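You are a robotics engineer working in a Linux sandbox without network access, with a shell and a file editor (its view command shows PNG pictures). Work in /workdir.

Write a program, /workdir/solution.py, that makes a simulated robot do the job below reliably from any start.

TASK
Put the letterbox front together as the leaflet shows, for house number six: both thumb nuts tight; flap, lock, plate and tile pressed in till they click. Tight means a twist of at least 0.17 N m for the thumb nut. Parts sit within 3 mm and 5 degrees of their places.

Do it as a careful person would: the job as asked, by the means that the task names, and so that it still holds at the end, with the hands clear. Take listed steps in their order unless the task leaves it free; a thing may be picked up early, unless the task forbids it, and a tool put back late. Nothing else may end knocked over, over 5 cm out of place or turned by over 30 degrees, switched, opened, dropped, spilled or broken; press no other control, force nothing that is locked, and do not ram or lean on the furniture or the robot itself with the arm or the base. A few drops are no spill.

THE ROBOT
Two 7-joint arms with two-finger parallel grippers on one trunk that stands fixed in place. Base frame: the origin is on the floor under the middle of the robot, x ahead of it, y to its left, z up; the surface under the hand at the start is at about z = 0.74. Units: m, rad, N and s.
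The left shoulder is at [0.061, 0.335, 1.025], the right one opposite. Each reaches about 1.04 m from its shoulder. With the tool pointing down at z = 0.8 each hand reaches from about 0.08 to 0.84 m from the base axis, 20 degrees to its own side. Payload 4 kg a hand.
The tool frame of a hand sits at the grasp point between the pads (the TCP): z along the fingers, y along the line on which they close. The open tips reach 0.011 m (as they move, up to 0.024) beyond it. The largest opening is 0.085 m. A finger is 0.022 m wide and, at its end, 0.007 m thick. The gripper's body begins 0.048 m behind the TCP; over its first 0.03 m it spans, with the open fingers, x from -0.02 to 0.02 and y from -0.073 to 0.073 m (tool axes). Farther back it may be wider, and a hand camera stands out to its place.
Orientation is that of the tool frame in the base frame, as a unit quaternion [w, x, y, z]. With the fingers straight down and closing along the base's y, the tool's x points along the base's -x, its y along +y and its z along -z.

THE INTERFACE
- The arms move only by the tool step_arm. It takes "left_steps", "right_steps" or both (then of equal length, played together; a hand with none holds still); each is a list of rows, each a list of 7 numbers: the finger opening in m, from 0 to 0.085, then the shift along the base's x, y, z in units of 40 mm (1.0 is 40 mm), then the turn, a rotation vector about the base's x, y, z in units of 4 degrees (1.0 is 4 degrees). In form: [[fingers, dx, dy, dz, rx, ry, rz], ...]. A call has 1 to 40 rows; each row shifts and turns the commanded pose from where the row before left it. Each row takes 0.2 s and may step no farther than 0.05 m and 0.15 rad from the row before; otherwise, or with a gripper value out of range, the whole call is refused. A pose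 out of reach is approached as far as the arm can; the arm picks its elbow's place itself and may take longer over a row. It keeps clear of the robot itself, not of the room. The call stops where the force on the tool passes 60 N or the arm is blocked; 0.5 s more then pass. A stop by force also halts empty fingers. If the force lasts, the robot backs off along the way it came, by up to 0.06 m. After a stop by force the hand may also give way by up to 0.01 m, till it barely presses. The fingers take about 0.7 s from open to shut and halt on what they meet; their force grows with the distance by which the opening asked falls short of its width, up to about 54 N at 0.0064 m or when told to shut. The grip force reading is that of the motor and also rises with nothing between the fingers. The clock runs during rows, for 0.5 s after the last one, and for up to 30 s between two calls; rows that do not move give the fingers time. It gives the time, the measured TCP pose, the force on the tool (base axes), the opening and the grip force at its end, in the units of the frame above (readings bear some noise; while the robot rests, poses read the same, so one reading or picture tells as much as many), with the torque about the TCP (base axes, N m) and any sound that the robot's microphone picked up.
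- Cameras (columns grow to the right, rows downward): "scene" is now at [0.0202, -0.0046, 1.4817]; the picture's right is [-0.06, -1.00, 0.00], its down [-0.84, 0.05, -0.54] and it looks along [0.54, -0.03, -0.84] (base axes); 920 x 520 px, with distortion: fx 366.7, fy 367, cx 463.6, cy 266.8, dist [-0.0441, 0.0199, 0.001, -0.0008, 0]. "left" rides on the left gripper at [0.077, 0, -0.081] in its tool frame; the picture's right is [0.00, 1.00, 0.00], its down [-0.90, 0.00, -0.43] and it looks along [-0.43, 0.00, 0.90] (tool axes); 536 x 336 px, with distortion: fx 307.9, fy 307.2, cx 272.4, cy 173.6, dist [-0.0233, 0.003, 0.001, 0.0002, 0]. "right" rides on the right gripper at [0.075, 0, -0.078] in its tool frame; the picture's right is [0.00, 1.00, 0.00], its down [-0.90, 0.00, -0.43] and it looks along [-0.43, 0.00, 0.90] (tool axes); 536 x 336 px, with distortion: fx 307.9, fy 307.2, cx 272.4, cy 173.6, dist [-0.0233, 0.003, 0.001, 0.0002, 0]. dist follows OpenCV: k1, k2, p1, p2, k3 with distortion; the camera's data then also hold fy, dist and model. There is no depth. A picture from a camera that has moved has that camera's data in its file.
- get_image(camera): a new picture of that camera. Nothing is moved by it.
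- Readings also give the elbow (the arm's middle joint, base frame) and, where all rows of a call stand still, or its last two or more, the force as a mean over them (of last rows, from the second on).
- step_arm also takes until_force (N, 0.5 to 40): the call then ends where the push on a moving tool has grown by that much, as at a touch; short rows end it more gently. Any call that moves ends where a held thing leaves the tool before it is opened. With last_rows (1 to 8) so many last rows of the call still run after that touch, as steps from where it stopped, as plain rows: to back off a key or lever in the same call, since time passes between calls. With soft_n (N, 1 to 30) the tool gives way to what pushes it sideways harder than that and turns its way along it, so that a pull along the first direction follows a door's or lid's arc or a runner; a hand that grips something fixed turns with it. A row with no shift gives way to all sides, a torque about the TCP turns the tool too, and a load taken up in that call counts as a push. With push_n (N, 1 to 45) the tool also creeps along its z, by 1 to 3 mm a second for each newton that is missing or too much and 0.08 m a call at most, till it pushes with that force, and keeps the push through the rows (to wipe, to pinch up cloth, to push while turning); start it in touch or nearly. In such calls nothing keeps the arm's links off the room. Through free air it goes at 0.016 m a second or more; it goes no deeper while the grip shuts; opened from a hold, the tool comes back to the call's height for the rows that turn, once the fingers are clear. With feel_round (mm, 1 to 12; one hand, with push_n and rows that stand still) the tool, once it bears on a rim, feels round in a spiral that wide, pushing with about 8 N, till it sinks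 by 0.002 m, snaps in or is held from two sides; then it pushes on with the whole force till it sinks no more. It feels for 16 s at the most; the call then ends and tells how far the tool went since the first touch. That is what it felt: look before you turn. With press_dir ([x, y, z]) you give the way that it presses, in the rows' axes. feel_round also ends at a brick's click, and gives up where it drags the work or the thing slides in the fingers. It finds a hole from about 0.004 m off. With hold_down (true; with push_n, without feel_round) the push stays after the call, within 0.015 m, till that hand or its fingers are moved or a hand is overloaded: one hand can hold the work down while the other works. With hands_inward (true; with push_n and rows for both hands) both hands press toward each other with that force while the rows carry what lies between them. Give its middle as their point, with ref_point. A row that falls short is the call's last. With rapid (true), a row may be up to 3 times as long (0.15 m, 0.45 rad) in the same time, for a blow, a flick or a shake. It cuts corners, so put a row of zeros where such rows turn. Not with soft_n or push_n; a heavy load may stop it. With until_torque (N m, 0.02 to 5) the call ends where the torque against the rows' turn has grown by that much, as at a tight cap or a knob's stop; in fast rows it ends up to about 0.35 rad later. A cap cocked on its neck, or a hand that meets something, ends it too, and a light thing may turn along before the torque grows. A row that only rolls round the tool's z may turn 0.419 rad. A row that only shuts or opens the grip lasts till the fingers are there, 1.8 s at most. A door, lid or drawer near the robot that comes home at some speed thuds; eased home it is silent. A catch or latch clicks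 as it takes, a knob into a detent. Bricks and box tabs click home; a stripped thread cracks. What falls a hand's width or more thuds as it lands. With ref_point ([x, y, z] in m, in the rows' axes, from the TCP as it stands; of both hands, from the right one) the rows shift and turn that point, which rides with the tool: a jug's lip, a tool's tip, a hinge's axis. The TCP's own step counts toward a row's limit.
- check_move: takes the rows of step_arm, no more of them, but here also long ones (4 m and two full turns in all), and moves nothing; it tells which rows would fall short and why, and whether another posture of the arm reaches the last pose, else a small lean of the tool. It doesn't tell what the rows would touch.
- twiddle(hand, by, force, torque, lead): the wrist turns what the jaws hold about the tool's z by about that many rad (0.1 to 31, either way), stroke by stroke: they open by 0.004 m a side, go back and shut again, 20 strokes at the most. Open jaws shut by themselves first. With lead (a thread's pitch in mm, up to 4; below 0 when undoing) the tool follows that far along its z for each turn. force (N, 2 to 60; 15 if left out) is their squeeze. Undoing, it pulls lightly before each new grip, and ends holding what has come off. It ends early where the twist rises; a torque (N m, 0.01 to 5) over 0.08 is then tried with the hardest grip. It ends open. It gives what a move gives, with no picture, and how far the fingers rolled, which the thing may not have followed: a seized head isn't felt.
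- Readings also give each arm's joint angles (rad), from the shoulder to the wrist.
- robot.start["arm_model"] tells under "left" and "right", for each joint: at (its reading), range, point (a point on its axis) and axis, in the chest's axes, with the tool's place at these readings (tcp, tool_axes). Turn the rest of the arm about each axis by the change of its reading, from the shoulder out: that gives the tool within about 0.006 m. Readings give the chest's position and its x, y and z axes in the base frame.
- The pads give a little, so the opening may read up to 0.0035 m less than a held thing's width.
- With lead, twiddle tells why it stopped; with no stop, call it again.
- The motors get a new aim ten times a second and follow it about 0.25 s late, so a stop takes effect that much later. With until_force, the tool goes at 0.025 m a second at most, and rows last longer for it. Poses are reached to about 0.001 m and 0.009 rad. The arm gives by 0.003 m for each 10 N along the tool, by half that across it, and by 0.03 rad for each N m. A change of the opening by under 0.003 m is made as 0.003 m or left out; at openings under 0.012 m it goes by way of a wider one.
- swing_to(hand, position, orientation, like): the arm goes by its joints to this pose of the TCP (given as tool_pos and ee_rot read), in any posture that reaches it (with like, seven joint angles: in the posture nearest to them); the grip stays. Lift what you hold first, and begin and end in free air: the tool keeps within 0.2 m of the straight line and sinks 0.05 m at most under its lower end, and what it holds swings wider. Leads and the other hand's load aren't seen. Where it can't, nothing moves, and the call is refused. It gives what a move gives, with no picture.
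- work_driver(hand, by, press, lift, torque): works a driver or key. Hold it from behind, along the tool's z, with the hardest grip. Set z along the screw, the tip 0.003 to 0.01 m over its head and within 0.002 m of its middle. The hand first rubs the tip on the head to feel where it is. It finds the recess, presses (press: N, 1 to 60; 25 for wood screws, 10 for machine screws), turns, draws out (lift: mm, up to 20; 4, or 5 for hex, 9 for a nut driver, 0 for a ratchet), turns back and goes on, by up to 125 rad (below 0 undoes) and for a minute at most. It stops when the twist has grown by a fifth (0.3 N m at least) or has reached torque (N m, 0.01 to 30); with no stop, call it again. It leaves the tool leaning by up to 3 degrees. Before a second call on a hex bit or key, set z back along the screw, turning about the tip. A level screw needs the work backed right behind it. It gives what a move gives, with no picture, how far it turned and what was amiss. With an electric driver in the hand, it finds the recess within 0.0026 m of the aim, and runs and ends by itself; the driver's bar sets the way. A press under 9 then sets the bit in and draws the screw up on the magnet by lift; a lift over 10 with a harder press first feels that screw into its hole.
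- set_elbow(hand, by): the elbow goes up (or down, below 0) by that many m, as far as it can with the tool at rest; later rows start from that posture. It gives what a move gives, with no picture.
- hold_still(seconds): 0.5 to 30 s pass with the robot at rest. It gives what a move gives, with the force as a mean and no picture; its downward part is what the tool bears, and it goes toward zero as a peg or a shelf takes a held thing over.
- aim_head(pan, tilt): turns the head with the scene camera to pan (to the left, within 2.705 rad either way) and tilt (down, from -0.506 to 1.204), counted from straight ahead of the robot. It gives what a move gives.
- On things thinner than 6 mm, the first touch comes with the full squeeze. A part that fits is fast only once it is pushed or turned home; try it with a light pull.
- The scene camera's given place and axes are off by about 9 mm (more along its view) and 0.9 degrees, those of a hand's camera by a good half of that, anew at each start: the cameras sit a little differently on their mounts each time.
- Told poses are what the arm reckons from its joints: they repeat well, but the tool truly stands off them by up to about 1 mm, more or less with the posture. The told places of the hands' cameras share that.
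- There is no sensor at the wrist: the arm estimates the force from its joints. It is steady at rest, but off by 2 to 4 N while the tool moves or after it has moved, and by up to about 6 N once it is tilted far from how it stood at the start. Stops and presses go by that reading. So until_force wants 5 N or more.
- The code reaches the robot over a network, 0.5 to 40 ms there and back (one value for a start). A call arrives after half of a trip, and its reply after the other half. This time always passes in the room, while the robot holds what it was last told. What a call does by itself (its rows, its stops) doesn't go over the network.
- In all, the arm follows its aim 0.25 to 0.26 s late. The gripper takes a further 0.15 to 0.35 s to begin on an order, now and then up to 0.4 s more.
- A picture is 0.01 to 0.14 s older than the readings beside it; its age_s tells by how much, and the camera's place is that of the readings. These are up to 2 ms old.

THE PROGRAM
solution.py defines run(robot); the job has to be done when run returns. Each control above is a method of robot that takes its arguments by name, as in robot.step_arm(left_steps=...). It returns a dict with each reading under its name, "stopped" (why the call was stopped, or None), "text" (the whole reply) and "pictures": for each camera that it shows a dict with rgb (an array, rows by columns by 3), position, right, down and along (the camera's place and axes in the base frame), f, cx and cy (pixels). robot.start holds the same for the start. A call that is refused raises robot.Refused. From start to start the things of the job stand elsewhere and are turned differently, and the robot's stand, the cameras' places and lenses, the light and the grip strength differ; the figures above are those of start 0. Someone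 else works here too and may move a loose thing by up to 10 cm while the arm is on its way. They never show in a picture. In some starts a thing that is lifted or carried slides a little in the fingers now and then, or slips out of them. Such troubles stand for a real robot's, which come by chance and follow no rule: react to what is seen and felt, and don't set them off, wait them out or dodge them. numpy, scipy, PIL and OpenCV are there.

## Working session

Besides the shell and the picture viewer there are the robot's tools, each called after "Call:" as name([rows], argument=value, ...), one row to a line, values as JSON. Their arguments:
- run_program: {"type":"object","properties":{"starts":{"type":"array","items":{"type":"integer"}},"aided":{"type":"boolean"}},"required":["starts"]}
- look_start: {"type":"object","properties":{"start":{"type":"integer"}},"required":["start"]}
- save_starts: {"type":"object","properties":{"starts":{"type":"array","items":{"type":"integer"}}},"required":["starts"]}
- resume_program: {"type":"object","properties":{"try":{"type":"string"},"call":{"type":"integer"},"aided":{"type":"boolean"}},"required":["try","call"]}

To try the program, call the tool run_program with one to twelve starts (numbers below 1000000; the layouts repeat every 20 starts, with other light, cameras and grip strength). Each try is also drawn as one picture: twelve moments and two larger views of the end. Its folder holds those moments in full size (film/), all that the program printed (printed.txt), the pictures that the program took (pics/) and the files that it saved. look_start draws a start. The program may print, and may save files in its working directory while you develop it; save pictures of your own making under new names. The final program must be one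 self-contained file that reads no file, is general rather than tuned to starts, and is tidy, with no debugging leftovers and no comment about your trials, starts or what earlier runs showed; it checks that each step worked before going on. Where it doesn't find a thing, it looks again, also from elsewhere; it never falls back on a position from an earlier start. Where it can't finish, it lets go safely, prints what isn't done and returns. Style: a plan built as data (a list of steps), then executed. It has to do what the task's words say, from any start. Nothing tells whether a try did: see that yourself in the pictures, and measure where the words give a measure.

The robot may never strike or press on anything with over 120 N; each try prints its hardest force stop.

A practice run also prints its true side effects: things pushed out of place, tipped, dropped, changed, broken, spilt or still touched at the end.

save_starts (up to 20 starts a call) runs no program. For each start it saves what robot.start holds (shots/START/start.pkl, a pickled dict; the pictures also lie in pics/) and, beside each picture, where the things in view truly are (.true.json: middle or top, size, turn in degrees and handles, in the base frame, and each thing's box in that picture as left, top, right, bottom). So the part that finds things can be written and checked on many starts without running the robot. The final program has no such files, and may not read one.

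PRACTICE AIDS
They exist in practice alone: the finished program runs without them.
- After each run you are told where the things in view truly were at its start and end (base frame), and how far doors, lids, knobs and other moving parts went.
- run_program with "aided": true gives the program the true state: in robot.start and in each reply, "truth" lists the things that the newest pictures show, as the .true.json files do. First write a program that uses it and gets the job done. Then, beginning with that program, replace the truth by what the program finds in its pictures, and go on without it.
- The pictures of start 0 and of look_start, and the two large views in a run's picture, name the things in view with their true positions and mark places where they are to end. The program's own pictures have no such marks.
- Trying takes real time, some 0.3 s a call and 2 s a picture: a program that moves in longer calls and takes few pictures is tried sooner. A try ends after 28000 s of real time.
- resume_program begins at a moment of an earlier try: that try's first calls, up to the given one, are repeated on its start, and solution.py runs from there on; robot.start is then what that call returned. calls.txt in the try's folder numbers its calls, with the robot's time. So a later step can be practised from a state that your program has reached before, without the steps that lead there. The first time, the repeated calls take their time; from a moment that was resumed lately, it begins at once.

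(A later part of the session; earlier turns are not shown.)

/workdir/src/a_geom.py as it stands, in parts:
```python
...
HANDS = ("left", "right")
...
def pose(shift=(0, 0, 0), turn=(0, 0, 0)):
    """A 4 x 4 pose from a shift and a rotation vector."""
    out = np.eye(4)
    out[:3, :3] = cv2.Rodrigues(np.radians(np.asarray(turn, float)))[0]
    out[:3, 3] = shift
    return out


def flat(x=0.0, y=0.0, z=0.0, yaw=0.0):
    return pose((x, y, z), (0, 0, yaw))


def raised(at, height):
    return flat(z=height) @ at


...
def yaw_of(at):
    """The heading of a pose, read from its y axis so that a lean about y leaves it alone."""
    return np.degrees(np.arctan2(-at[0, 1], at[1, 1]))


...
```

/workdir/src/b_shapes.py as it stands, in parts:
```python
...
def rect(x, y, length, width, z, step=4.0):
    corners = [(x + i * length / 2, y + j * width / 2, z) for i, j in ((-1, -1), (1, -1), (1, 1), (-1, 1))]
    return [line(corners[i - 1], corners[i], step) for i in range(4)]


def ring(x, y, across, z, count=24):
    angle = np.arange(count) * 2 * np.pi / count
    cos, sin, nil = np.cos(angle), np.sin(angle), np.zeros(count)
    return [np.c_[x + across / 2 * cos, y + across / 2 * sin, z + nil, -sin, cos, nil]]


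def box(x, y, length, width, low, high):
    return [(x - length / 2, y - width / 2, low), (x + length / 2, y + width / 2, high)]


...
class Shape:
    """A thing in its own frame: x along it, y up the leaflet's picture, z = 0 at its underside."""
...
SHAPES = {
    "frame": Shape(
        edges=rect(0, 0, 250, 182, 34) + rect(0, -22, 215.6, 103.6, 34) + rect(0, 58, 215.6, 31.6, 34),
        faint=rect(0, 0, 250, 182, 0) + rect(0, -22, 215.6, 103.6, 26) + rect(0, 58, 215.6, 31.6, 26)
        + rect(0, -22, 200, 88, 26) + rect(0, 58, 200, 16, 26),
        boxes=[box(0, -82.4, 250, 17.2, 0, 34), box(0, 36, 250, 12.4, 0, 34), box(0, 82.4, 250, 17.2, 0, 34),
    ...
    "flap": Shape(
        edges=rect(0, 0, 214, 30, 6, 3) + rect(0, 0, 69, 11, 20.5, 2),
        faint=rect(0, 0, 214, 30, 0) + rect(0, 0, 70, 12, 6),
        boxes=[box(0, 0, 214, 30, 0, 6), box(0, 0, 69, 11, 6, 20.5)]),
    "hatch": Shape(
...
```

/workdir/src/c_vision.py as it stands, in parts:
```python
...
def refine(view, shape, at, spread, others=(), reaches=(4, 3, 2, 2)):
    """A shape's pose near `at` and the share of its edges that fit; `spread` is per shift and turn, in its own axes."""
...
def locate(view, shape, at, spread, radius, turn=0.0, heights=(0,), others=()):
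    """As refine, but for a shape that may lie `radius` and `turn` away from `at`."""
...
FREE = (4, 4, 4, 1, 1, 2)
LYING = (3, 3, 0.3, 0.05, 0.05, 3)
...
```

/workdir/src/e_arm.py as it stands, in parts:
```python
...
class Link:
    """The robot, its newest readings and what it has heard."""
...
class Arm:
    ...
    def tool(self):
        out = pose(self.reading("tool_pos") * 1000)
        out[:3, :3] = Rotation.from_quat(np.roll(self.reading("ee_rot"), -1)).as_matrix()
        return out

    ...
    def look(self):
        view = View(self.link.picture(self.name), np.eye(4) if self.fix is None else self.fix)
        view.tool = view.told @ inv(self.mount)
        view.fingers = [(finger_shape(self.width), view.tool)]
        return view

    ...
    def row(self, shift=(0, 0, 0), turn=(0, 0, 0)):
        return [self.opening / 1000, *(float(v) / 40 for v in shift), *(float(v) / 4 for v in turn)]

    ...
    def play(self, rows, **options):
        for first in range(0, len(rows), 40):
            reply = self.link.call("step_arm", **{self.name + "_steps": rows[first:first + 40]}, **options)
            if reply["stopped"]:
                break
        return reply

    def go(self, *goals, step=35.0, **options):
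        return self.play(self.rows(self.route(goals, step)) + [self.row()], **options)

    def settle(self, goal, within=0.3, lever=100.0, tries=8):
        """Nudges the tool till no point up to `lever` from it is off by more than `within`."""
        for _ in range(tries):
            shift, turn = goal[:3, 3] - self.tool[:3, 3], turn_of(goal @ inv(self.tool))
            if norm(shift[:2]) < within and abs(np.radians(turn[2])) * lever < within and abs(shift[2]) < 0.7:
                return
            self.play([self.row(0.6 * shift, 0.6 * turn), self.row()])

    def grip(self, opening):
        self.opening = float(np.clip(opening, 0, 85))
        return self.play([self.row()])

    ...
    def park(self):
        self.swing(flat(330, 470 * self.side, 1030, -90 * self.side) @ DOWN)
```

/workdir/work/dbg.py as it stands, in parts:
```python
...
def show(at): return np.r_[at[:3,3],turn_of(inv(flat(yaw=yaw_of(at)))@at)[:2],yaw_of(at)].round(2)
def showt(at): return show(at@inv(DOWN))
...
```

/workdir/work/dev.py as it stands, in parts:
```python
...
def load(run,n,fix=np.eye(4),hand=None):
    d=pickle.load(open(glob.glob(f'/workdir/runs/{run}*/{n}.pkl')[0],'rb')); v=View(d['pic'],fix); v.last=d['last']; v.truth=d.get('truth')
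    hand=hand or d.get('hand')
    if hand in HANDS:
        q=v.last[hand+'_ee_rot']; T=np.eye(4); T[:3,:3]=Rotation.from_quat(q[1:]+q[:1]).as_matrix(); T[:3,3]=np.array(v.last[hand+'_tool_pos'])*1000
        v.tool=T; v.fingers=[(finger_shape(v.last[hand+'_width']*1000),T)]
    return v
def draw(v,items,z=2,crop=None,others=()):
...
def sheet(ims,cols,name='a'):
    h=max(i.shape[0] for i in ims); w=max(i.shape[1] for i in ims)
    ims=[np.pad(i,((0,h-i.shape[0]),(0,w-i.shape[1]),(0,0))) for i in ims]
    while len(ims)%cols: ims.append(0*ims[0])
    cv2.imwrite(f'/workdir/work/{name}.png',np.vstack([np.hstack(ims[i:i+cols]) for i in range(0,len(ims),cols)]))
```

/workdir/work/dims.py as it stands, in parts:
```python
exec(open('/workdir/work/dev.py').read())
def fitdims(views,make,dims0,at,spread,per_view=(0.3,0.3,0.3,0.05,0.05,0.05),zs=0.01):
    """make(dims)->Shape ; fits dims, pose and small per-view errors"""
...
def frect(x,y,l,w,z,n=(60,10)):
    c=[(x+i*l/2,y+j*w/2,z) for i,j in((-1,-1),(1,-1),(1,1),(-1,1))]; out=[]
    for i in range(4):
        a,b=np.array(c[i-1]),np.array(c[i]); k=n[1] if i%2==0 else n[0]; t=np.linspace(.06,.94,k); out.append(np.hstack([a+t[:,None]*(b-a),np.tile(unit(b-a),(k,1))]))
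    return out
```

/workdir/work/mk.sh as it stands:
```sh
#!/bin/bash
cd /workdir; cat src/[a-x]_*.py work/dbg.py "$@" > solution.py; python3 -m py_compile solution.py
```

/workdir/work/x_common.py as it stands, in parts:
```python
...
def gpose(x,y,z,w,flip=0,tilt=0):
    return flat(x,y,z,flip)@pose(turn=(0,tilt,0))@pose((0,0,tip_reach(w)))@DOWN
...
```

View /workdir/work/a.png

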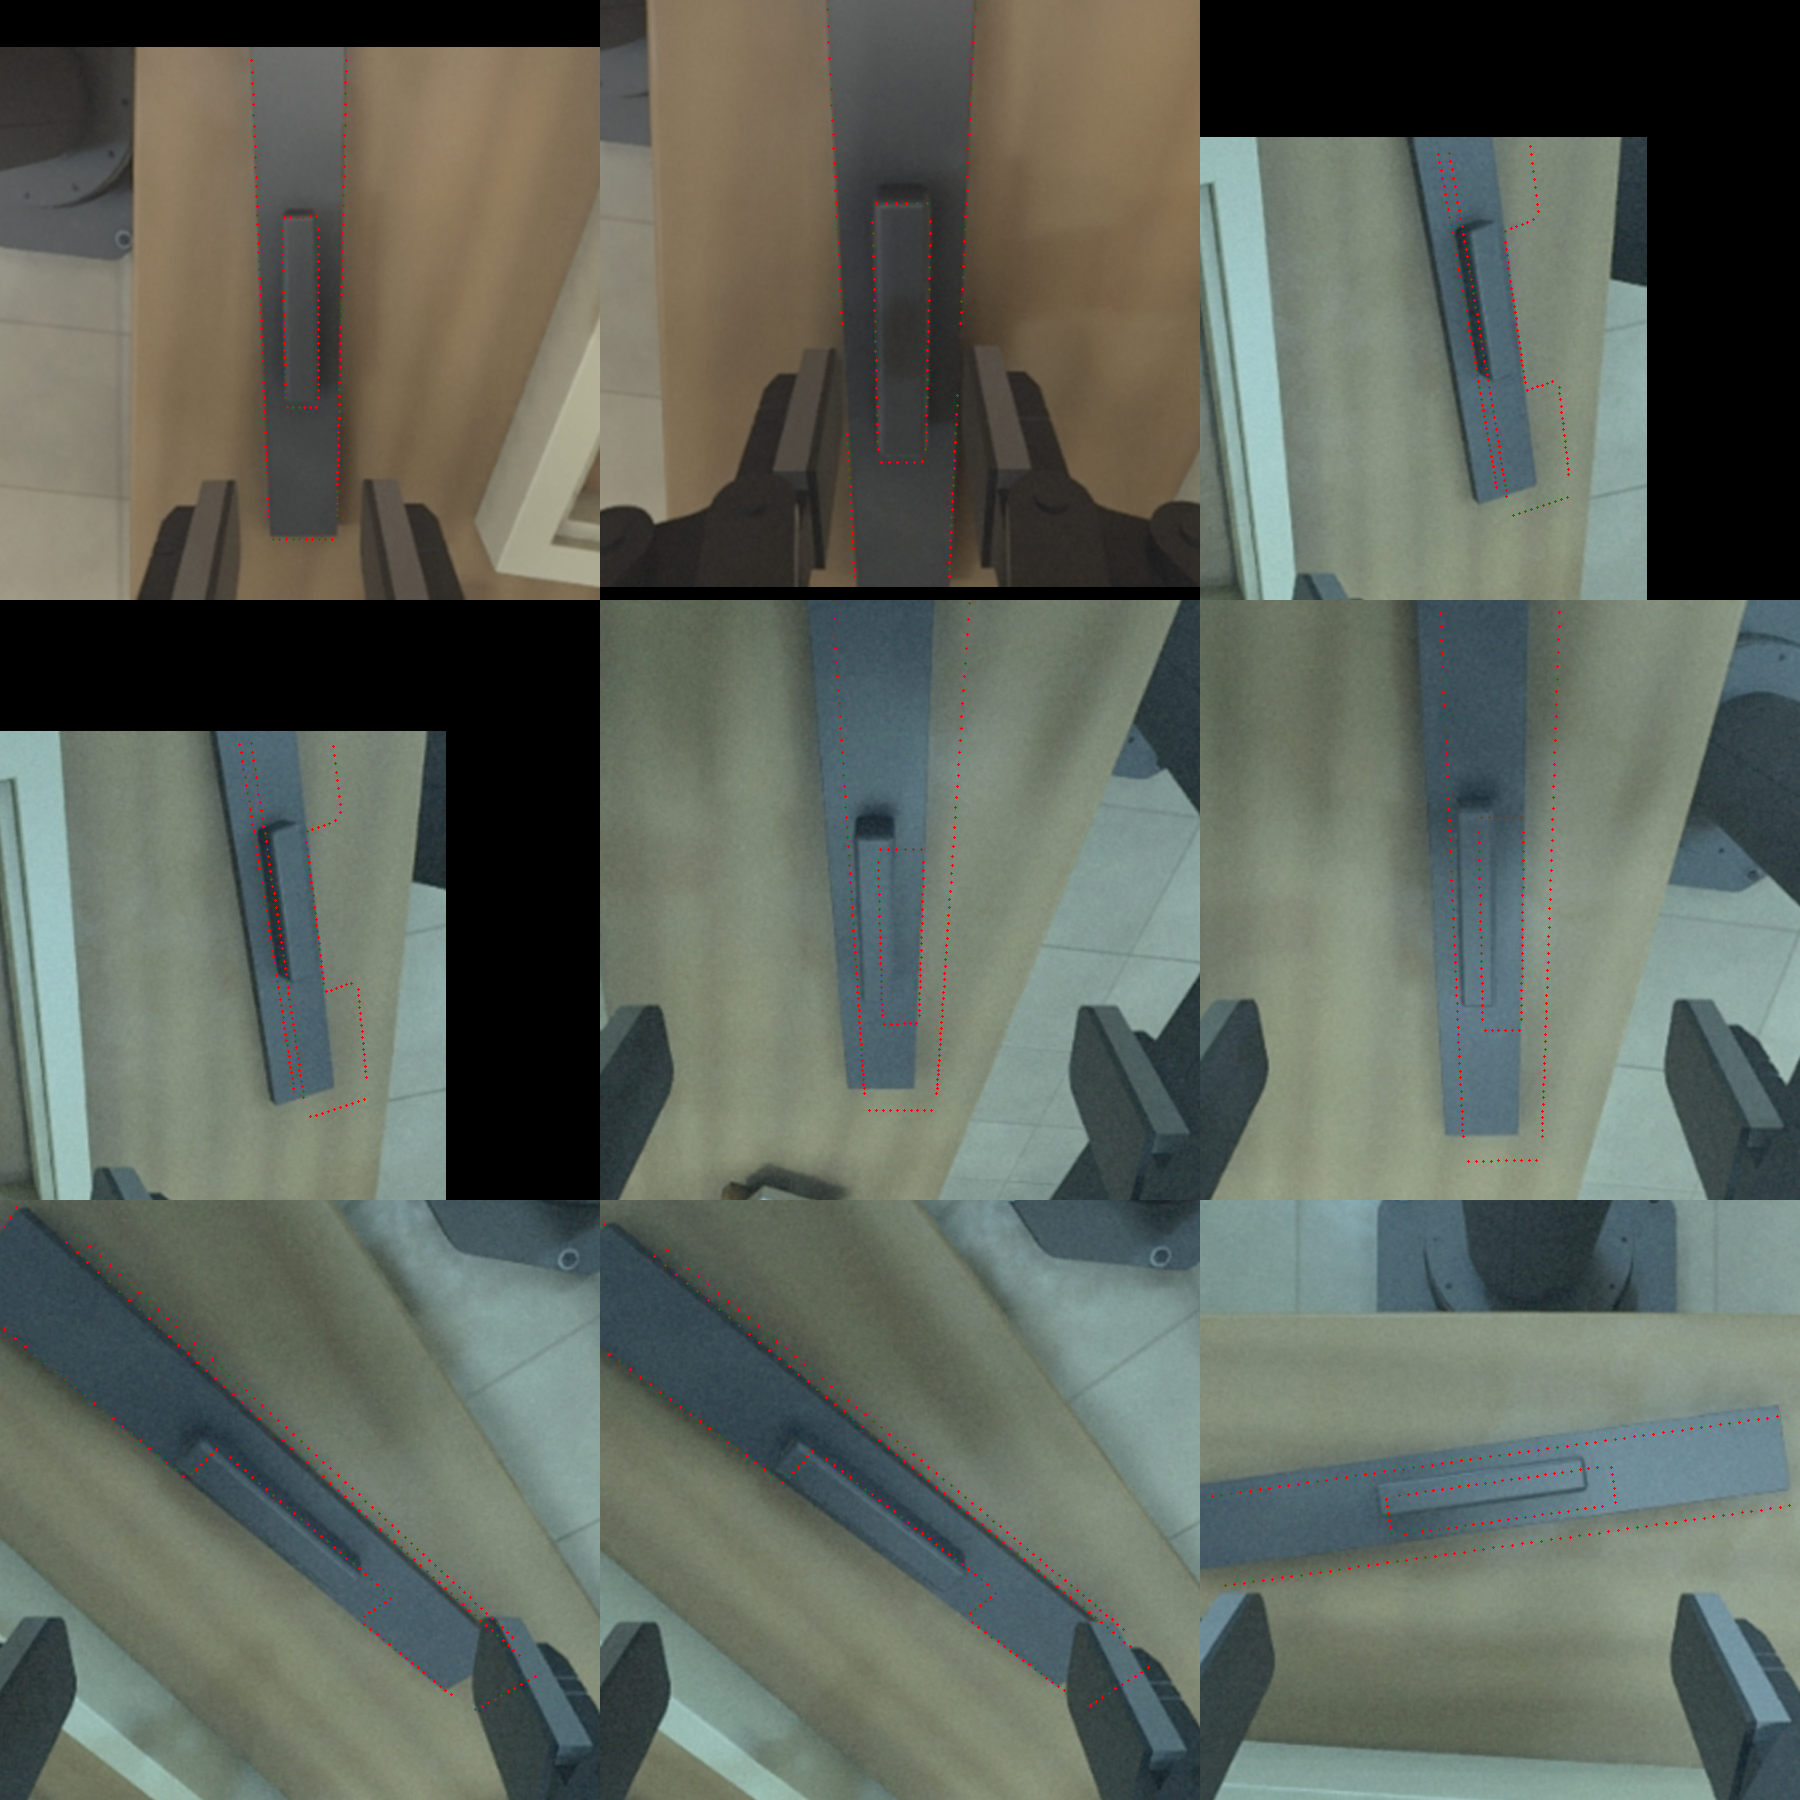

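```bash
cd /workdir && cat >> work/dims.py <<'E'
FIX0={h:np.load(f'/workdir/work/fix0_{h}.npy') for h in HANDS}
def load0(run,n):
    v=load(run,n); h=min(HANDS,key=lambda h:norm(np.array(v.last[h+'_tool_pos'])*1000-v.camera[:3,3])); return load(run,n,FIX0[h],h)
E
cat > work/t4.py <<'E'
exec(open('/workdir/work/dims.py').read())
print(FIX0['left'][:3,3],FIX0['right'][:3,3])
PV=(0.7,0.7,0.3,0.05,0.05,0.1)
views=[load0('005',n) for n in('p026','p028')]+[load0('004','flap_%d'%i) for i in range(6)]+[load0('003',n) for n in ('flap_top','flap_obl')]
def make(d): return Shape(edges=frect(0,0,d[0],d[1],d[2])+frect(0,0,d[0],d[1],0),boxes=[box(0,0,d[0],d[1],0,d[2]),box(0,0,70,12,6,21)])
d,at=fitdims(views,make,np.array([214,30,8.]),flat(344.3,-46,740,-81.7),[2,2,2],PV)
def make2(d): return Shape(edges=frect(0,0,d[0],d[1],d[2])+frect(0,0,d[0],d[1],0)+frect(0,0,d[3],d[4],d[5],(24,6)),boxes=[box(0,0,d[0],d[1],0,d[2]),box(0,0,d[3],d[4],6,d[5])])
d,at=fitdims(views,make2,np.r_[d,70,12,21],at,[2,2,2,2,2,2],PV)
ims=[draw(v,[(make2(d),at)],z=2,crop=(at[:3,3],150)) for v in views[2:5]]
views=[load0('004','hatch_%d'%i) for i in range(6)]+[load0('003',n) for n in ('hatch_top','hatch_obl')]
def make(d): return Shape(edges=frect(0,0,d[0],d[1],d[2],(60,30))+frect(0,0,d[0],d[1],0,(60,30))+ring(d[3],d[4],d[5],d[2])+frect(0,d[6],d[7],d[8],d[9]),boxes=[box(0,0,d[0],d[1],0,d[2]),box(0,d[6],d[7],d[8],8,d[9])])
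d,at=fitdims(views,make,np.array([214,102,8.,3,-20,17,42,208,12,22]),flat(601.8,293.9,740,-75.3),[2]*10,PV)
ims+=[draw(v,[(make(d),at)],z=2,crop=(at[:3,3],150)) for v in views[:6]]
sheet(ims,3)
E
python3 work/t4.py
```

```text
[ 0.3  -0.08 -4.68] [  5.73   3.94 -15.28]
dims [215.5   30.11   6.73] +- [0.39 0.09 0.26] share 0.7921390778533636 [344.74 -44.55 740.     0.     0.   -82.14]
dims [216.35  30.22   6.72  68.09  12.04  21.03] +- [0.42 0.09 0.25 0.23 0.1  0.28] share 0.7726485862665897 [344.63 -44.26 740.     0.     0.   -82.1 ]
dims [215.53 102.74   8.19   2.95 -20.19  16.89  41.74 208.42  12.5   22.94] +- [0.25 0.15 0.22 0.11 0.11 0.14 0.07 0.29 0.06 0.21] share 0.9592684954280964 [601.79 293.97 740.     0.     0.   -75.06]
```

View /workdir/work/a.png

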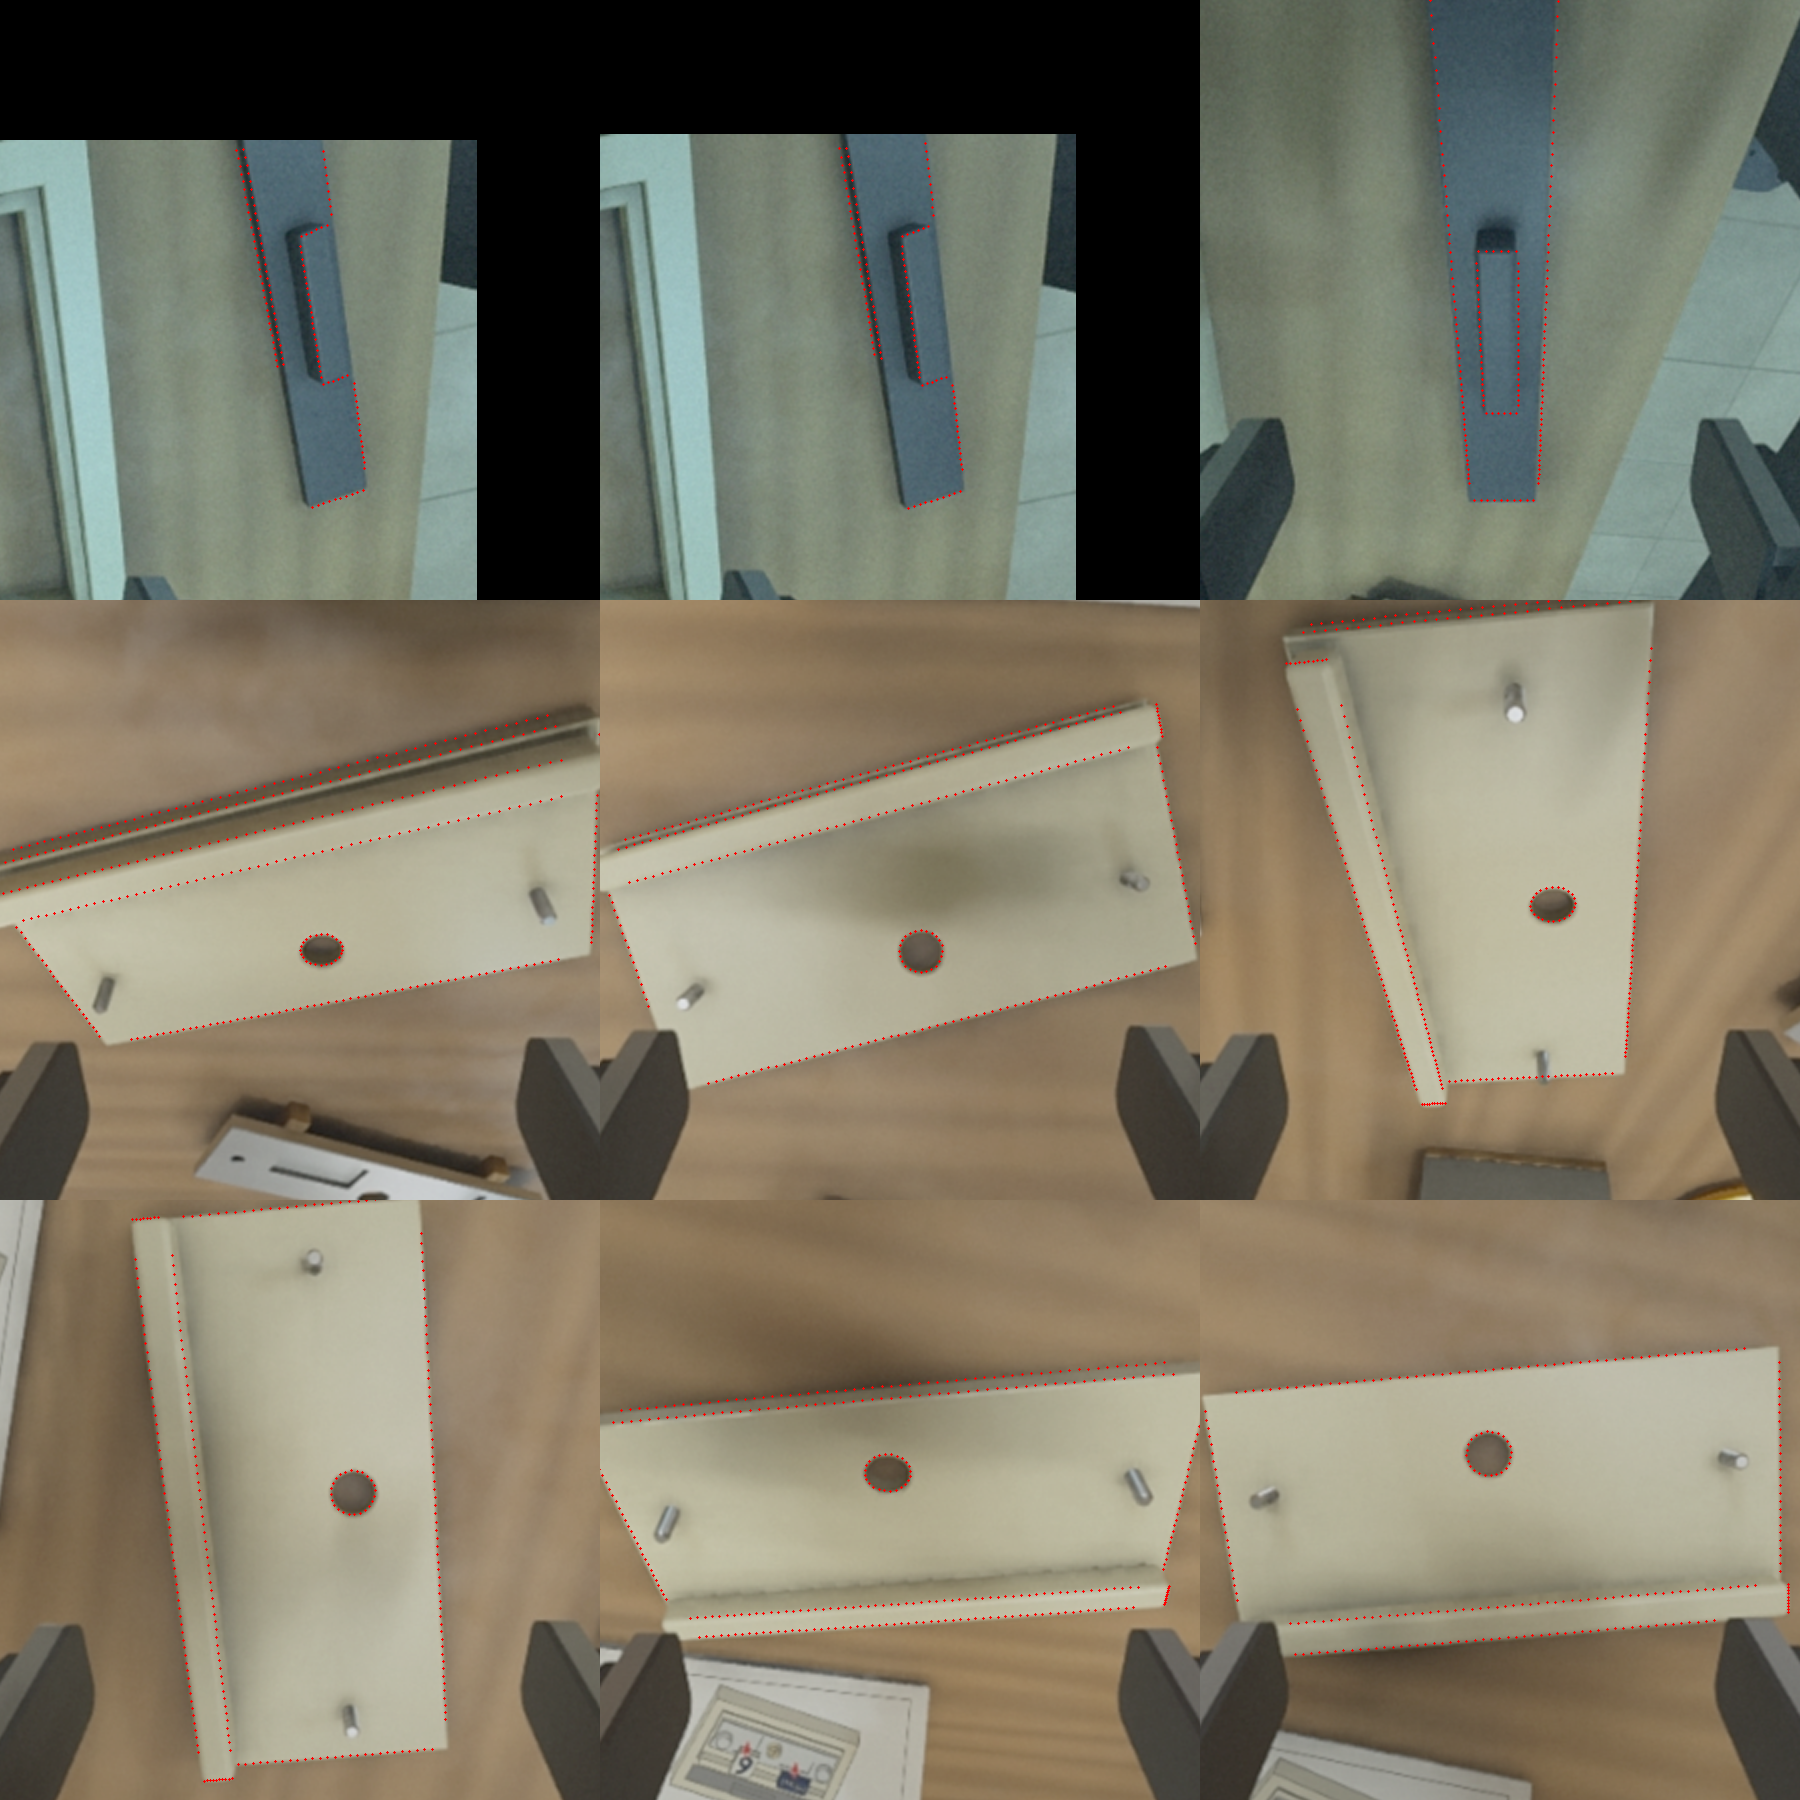

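```bash
cd /workdir && python3 - <<'E'
import re
p='src/b_shapes.py'; s=open(p).read()
s=s.replace('''        edges=rect(0, 0, 214, 30, 6, 3) + rect(0, 0, 69, 11, 20.5, 2),
        faint=rect(0, 0, 214, 30, 0) + rect(0, 0, 70, 12, 6),
        boxes=[box(0, 0, 214, 30, 0, 6), box(0, 0, 69, 11, 6, 20.5)]),''','''        edges=rect(0, 0, 214, 30, 7, 3) + rect(0, 0, 68.5, 12, 21, 2),
        faint=rect(0, 0, 214, 30, 0) + rect(0, 0, 70, 12, 7),
        boxes=[box(0, 0, 214, 30, 0, 7), box(0, 0, 68.5, 12, 7, 21)]),''')
s=s.replace("- 32.5","- 32.9")
open(p,'w').write(s)
E
cat >> work/x_common.py <<'E'
def resume(robot,start=0):
    s=pickle.load(open(f'/workdir/shots/{start}/start.pkl','rb')); now=dict(robot.start)
    class R: pass
    L=Link(robot); L.readings=dict(s); keep=robot.start
    fake=R(); fake.start=s; L.robot=fake
    l,r=Arm(L,'left'),Arm(L,'right'); L.robot=robot; L.readings.update(now)
    for a in(l,r): a.opening=min(85,a.width); a.fix=np.load(f'/workdir/work/fix0_{a.name}.npy')
    return L,l,r
def pick2(arm,name,rough,G,open_w,up=110,fw=40):
    S=SHAPES[name]; arm.opening=85
    T=rough@G
    arm.go(raised(T,up)@pose((fw,0,0))); v=arm.look()
    at,s=locate(v,S,rough,LYING,8,0 if name=='nut' else 4); print('found',name,show(at),s)
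    T=at@G; arm.opening=open_w
    arm.go(raised(T,22)); v=arm.look(); a2,s=refine(v,S,at,LYING); print('again',show(a2),s)
    arm.go(T,step=8); arm.grip(0); v=arm.look(); a2,s=refine(v,S,at,LYING); print('gripped',show(a2),s); a3,s=refine(v,S,at,FREE); print('  free',show(a3),s)
    inh=inv(v.tool)@a2
    arm.go(raised(T,100),step=20)
    return inh
def hover(arm,name,inh,base,B,seat,up):
    arm.go(raised(B@seat,up)@inv(inh)); v=arm.look()
    a,s=refine(v,SHAPES[name],v.tool@inh,(3,1,3,2,3,1)); print('held',name,show(inv(inh)@inv(v.tool)@a),s)
    B2,s=refine(v,SHAPES[base],B,LYING,[(SHAPES[name],a)]); print('base',show(B2),s)
    return B2,inv(v.tool)@a
E
cat > work/x2.py <<'E'
def run(robot):
    L,l,r=resume(robot)
    F=flat(534.02,-19.68,740,-93.09)
    inh=pick2(l,'hatch',flat(601.8,293.9,740,-75.1),gpose(0,42,9.5,12,180),26)
    B,i2=hover(l,'hatch',inh,'frame',F,flat(0,-22,26),90)
    B,i2=hover(l,'hatch',inh,'frame',B,flat(0,-22,26),22)
    T=B@flat(0,-22,26)@inv(i2); print('goal',showt(T))
    l.go(raised(T,12)); l.settle(raised(T,12),tries=3); l.look()
    l.play([l.row((0,0,-2))]*9,until_force=6); l.look()
    l.play([l.row()]*6,push_n=10); l.look()
    l.grip(20); l.go(raised(T,130)@pose((40,0,0))); v=l.look()
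    H,s=refine(v,SHAPES['hatch'],B@flat(0,-22,26),FREE); print('hatch',show(H),s, show(inv(B)@H))
    H=flat(*H[:2,3],766,yaw_of(H))
    inh=pick2(l,'panel',flat(401.3,253.5,752,-117.1),gpose(0,0,1.2,56,180),68)
    B,i2=hover(l,'panel',inh,'hatch',H,flat(0,-12,8),90)
    B,i2=hover(l,'panel',inh,'hatch',B,flat(0,-12,8),30)
    T=B@flat(0,-12,8)@inv(i2); print('goal',showt(T))
    l.go(raised(T,22)); l.settle(raised(T,22),tries=3); l.look()
    l.play([l.row((0,0,-2))]*14,until_force=6); l.look()
    l.grip(64); l.go(raised(T,130)@pose((40,0,0))); v=l.look()
    P,s=refine(v,SHAPES['panel'],H@flat(0,-12,8),FREE); print('panel',show(P),s,show(inv(H)@P))
    l.park()
E
work/mk.sh work/x_common.py work/x2.py; tail -3 runs/005_start0/calls.txt
```

```text
68 107.6 s step_arm
69 109.1 s step_arm
70 109.1 s get_image
```

Call:
resume_program(try="005_start0", call=69, aided=true)

```text
start 0: the program ran to its end; ended at 161 s after 47 calls; force stops 0; side effects: none; picture: runs/006_start0/film.png
truly, at the start (base frame, m): letterbox frame middle [0.534, -0.02, 0.757], turned -93.0 degrees; letterbox hatch middle [0.602, 0.293, 0.753], turned -75.0 degrees; face panel middle [0.402, 0.253, 0.756], turned -117.0 degrees; slot flap middle [0.345, -0.045, 0.75], turned -82.0 degrees; thumb nut middle [0.429, -0.189, 0.75], turned -31.0 degrees; thumb nut middle [0.421, -0.267, 0.75], turned -100.0 degrees; lock barrel middle [0.316, -0.252, 0.751], turned -99.0 degrees; mail plate middle [0.722, -0.261, 0.747], turned -40.0 degrees; number tile middle [0.504, -0.238, 0.747], turned -43.0 degrees; letterbox leaflet middle [0.804, 0.112, 0.873], turned -93.0 degrees; panel rest middle [0.402, 0.253, 0.746], turned -117.0 degrees; boxwood sprig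 middle [0.521, 0.5, 0.815], turned -90.0 degrees; boxwood sprig middle [0.601, 0.5, 0.815], turned -90.0 degrees
truly, at the end (base frame, m): letterbox frame middle [0.534, -0.02, 0.757], turned -93.0 degrees; letterbox hatch middle [0.512, -0.019, 0.779], turned -93.0 degrees; face panel middle [0.499, -0.017, 0.78], turned -93.0 degrees; slot flap middle [0.592, -0.024, 0.777], turned -93.0 degrees; thumb nut middle [0.429, -0.189, 0.75], turned -31.0 degrees; thumb nut middle [0.421, -0.267, 0.75], turned -100.0 degrees; lock barrel middle [0.316, -0.252, 0.751], turned -99.0 degrees; mail plate middle [0.722, -0.261, 0.747], turned -40.0 degrees; number tile middle [0.504, -0.238, 0.747], turned -43.0 degrees; boxwood sprig middle [0.521, 0.5, 0.815], turned -90.0 degrees; boxwood sprig middle [0.521, 0.58, 0.815], turned -90.0 degrees; pot lid middle [0.395, 0.54, 0.762], turned -90.0 degrees; boxwood sprig middle [0.601, 0.5, 0.815], turned -90.0 degrees; boxwood sprig middle [0.601, 0.58, 0.815], turned -90.0 degrees; brass pot middle [0.395, 0.69, 0.771], turned -90.0 degrees; sprig block middle [0.56, 0.54, 0.76], turned -90.0 degrees
step_arm l  [383.1  218.8  881.7   -0.08   0.31  63.03] F [-0.3, -1.1, -0.5] w 85.3 
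  [26] picture left
found panel [ 401.24  253.79  752.23    0.      0.01 -116.75] 0.8957528957528957
  [27] 137.8 step_arm l  [401.3  253.1  794.3    0.1   -0.06  63.09] F [-1.4, -0.6, 1.0] w 68.4 
  [28] picture left
again [ 401.    253.6   752.69    0.      0.01 -116.78] 0.8820754716981132
  [29] 139.1 step_arm l  [401.3  253.6  772.8    0.1   -0.06  63.09] F [-0.5, -0.1, 1.0] w 68.4 
  [30] 140.7 step_arm l  [401.2  253.6  773.    -0.02  -0.26  62.93] F [0.1, -0.5, 1.0] w 55.9 
  [31] picture left
gripped [ 400.96  253.34  752.56    0.      0.01 -116.88] 0.6851851851851852
  free [ 400.84  253.35  753.32    0.21    0.4  -116.76] 0.845679012345679
  [32] 142.4 step_arm l  [401.3  253.7  873.2    0.14   0.45  63.44] F [-0.9, 0.9, -0.2] w 55.9 
  [33] 144.9 step_arm l  [500.1  -16.7  884.4   -0.32  -0.17  86.76] F [-0.7, 1.6, -3.2] w 55.9 
  [34] picture left
held panel [-0.07 -0.28  1.09 -0.02  1.09  0.2 ] 0.7577639751552795
base [511.   -17.97 766.     0.     0.   -93.25] 0.0
  [35] 146.0 step_arm l  [498.2  -15.7  824.3   -0.32  -0.17  86.76] F [-0.5, -0.4, -0.4] w 55.9 
  [36] picture left
held panel [ 0.2   0.11  0.69  2.63 -0.08  0.07] 0.7763975155279503
base [511.   -17.97 766.     0.     0.   -93.25] 0.0
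goal [499.89 -16.45 793.75   2.53  -0.11  86.57]
  [37] 146.9 step_arm l  [500.   -16.8  816.1    2.92   0.1   86.19] F [-0.2, -0.5, -1.3] w 55.9 
  [38] 147.8 step_arm l  [500.7  -16.1  816.2    2.68  -0.17  86.68] F [0.1, -1.1, -1.8] w 55.9 
  [39] 148.7 step_arm l  [500.3  -17.3  815.3    2.68  -0.17  86.68] F [1.1, -0.8, -2.0] w 55.9 
  [40] 149.7 step_arm l  [500.4  -16.1  815.7    2.68  -0.17  86.68] F [1.4, -1.2, -2.2] w 55.9 
  [41] picture left
  [42] 152.4 step_arm l {'until_force': 6} [499.8  -16.8  798.1    2.68  -0.17  86.68] F [0.3, -0.2, 0.2] w 55.9 ["stopped in row 11 (left hand): the force on the tool changed by as much as was asked; the commanded pose now lies on the row's line, as far along as the tool got"]
  [43] picture left
  [44] 153.5 step_arm l  [499.9  -16.4  798.1    2.68  -0.17  86.68] F [0.9, -0.2, 1.6] w 64.5 
  [45] 155.0 step_arm l  [496.5  -56.5  924.2    2.27   0.08  86.19] F [-0.5, 0.5, 0.4] w 64.5 
  [46] picture left
panel [499.21 -15.91 775.18   0.14   0.24 -93.06] 0.9073359073359073 [ -1.4  -11.89   9.18   0.14   0.24   0.2 ]
  [47] 160.6 swing_to l  [ 329.7   470.6  1030.1     0.16    0.16  -90.  ] F [0.1, 0.8, 0.7] w 64.5
```

```bash
cd /workdir && head -38 runs/006_start0/printed.txt | cut -c1-170; cat > work/pv.py <<'E'
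exec(open('/workdir/work/dev.py').read())
run=sys.argv[1]; z=float(sys.argv[2]); cols=int(sys.argv[3]); ims=[]
for n in sys.argv[4:]:
    v=load(run,'p%03d'%int(n)); im=draw(v,[],z=z); cv2.putText(im,n,(5,20),0,.7,(0,0,255),2); ims.append(im)
sheet(ims,cols)
E
ls runs/006_start0; python3 work/pv.py 006 1.1 3 2 4 7 10 12 18 21 24 31 36 41 46
```

```text
  [1] 114.2 step_arm l  [654.3  266.7  884.4    0.09   0.07 104.7 ] F [0.3, -1.0, 0.2] w 85.3 
  [2] picture left
found hatch [600.96 294.4  739.93   0.     0.01 -75.43] 0.8915094339622641
  [3] 115.6 step_arm l  [641.   305.5  795.4   -0.04  -0.32 104.79] F [0.2, 0.0, -0.1] w 26.0 
  [4] picture left
again [600.45 293.32 739.89   0.     0.02 -75.79] 0.6592592592592592
  [5] 116.9 step_arm l  [641.5  304.5  773.2    0.27   0.21 104.79] F [-0.5, -0.2, 1.2] w 26.0 
  [6] 118.0 step_arm l  [641.7  304.4  773.6    0.11   0.23 104.7 ] F [0.1, -0.7, 0.3] w 12.7 
  [7] picture left
gripped [599.78 293.11 739.89   0.     0.01 -75.19] 0.8125
  free [600.75 293.51 740.91  -0.29   0.12 -75.27] 0.96875
  [8] 119.9 step_arm l  [642.   305.4  874.3   -0.23   0.11 104.29] F [-0.5, -0.1, -2.7] w 12.7 
  [9] 122.6 step_arm l  [556.   -20.   889.9   -0.     0.16  87.  ] F [-0.8, -0.6, -3.9] w 12.7 
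  [10] picture left
held hatch [0.02 0.08 0.22 0.23 0.04 0.02] 0.8631578947368421
base [533.79 -19.67 739.99  -0.    -0.   -93.14] 0.8351648351648352
  [11] 123.8 step_arm l  [555.7  -19.   822.     0.07   0.41  86.44] F [-0.3, 1.3, -3.4] w 12.7 
  [12] picture left
held hatch [-0.05  0.03  0.33  0.19  0.28  0.08] 0.8526315789473684
base [533.65 -19.66 739.93  -0.01   0.   -93.12] 0.9506172839506173
goal [555.28 -19.74 799.3    0.19   0.67  86.7 ]
  [13] 124.7 step_arm l  [554.8  -20.3  810.7    0.39   0.42  87.  ] F [0.9, 1.5, -3.5] w 12.7 
  [14] 125.6 step_arm l  [554.9  -20.   811.8    0.22   0.9   87.  ] F [0.9, 1.6, -3.7] w 12.7 
  [15] 126.5 step_arm l  [556.   -20.3  811.6    0.05   0.89  86.51] F [0.5, 1.6, -3.6] w 12.7 
  [16] 127.4 step_arm l  [554.7  -19.6  810.7    0.31   0.33  86.51] F [1.4, 0.0, -3.0] w 12.7 
  [17] picture left
  [18] 128.8 step_arm l {'until_force': 6} [555.3  -19.5  807.7    0.32   0.17  86.51] F [-0.3, 0.1, 0.6] w 12.7 ["stopped in row 4 (left hand): the force on the tool cha
  [19] picture left
  [20] 130.5 step_arm l {'push_n': 10} [555.2  -20.2  806.4    0.07   0.41  86.51] F [-1.0, -1.1, 6.7] w 12.7 
  [21] picture left
  [22] 132.0 step_arm l  [555.3  -19.9  806.6    0.23   0.41  86.51] F [0.9, -0.2, -0.2] w 20.3 
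  [23] 133.5 step_arm l  [552.4  -59.   925.2    0.07   0.57  86.92] F [0.4, -0.3, -0.5] w 20.3 
  [24] picture left
hatch [511.   -17.97 760.66   0.4    0.21 -93.25] 0.8121546961325967 [ -0.45 -22.71  20.73   0.41   0.21  -0.13]
  [25] 136.4 step_arm l  [383.1  218.8  881.7   -0.08   0.31  63.03] F [-0.3, -1.1, -0.5] w 85.3 
  [26] picture left
found panel [ 401.24  253.79  752.23    0.      0.01 -116.75] 0.8957528957528957
  [27] 137.8 step_arm l  [401.3  253.1  794.3    0.1   -0.06  63.09] F [-1.4, -0.6, 1.0] w 68.4 
calls.txt
film
film.png
p002.pkl
p004.pkl
p007.pkl
p010.pkl
p012.pkl
p017.pkl
p019.pkl
p021.pkl
p024.pkl
p026.pkl
p028.pkl
p031.pkl
p034.pkl
p036.pkl
p041.pkl
p043.pkl
p046.pkl
pics
printed.txt
solution.pyTraceback (most recent call last):
  File "/workdir/work/pv.py", line 4, in <module>
    v=load(run,'p%03d'%int(n)); im=draw(v,[],z=z); cv2.putText(im,n,(5,20),0,.7,(0,0,255),2); ims.append(im)
  File "<string>", line 6, in load
IndexError: list index out of range
```

```bash
cd /workdir && python3 work/pv.py 006 1.1 3 2 4 7 10 12 17 21 24 31 36 43 46
```

```text
(no output)
```

View /workdir/work/a.png

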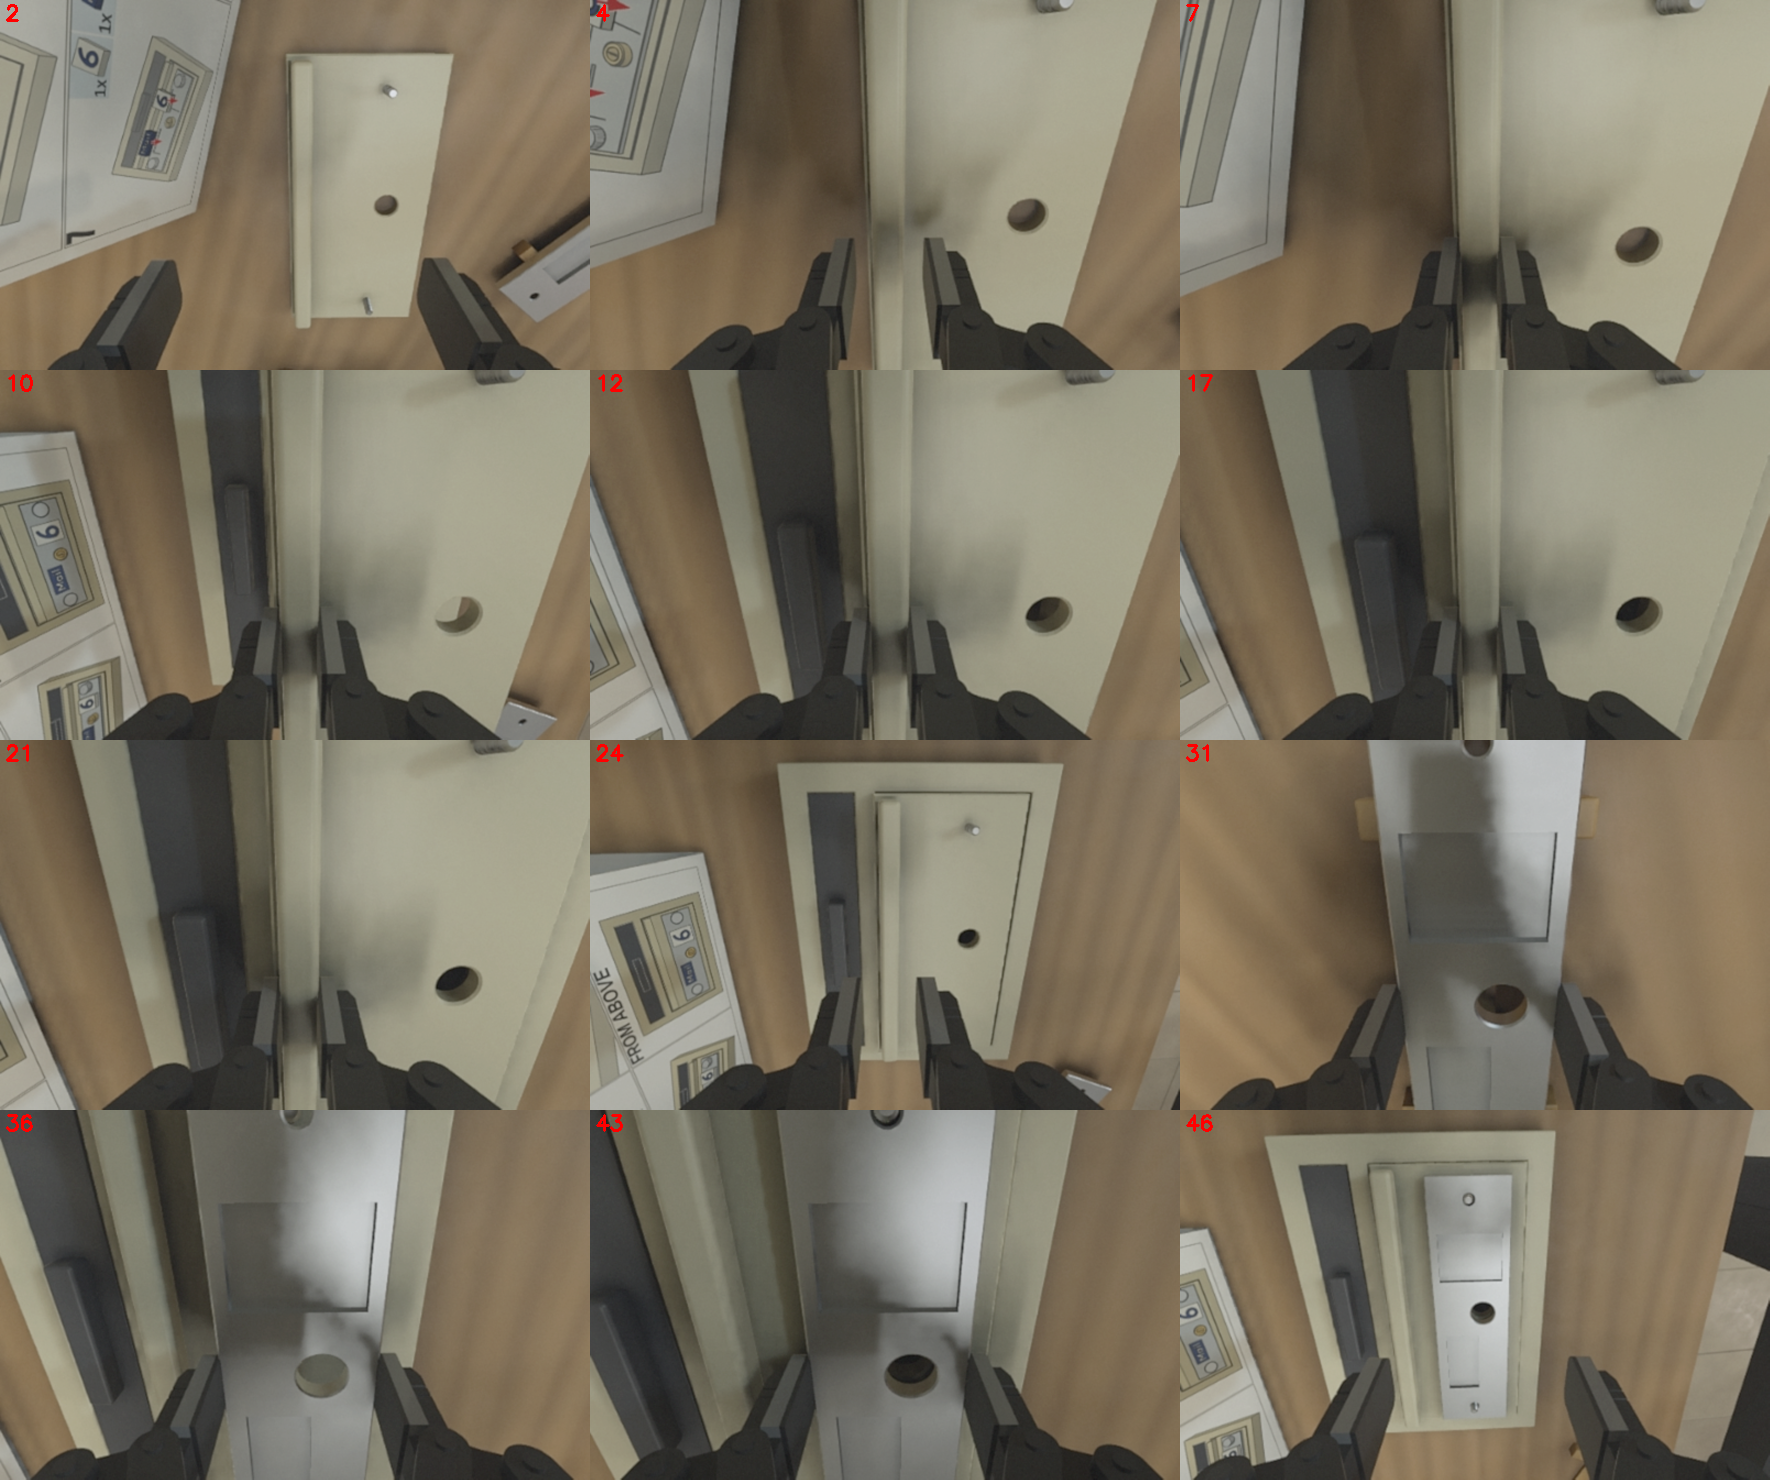

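```bash
cd /workdir && cat > work/t5.py <<'E'
exec(open('/workdir/work/dims.py').read())
F=flat(533.8,-19.66,740,-93.12); ims=[]
for n in ('p024','p046'):
    v=load0('006',n); F2,s=refine(v,Shape(edges=rect(0,0,250,182,34)),F,LYING); print(show(F2),s)
    ims.append(draw(v,[],z=3,crop=(F[:3,3]+(0,0,34),160)))
    for z in (26,30,34):
        H,s=refine(v,SHAPES['hatch'],F2@flat(0,-22,z),(2,2,2,2,2,1)); print(z,show(inv(F2)@H),s)
sheet(ims,2)
E
python3 work/t5.py
```

```text
[534.25 -19.91 739.93   0.     0.01 -93.15] 0.9795918367346939
26 [ -0.65 -22.94  22.9    2.42   0.38  -0.19] 0.8202247191011236
30 [ -0.35 -21.67  29.84  -0.43   0.46  -0.12] 0.8222222222222222
34 [ -0.27 -21.43  31.93   2.03   0.63  -0.18] 0.8277777777777777
[534.04 -19.44 740.05   0.     0.01 -93.14] 1.0
26 [ -0.44 -22.15  26.35  -0.65   0.66   0.06] 0.6553398058252428
30 [  0.   -23.01  31.18  -1.44  -0.5    0.08] 0.7524271844660194
34 [  0.55 -22.51  34.01  -0.97  -1.65   0.29] 0.7864077669902912
```

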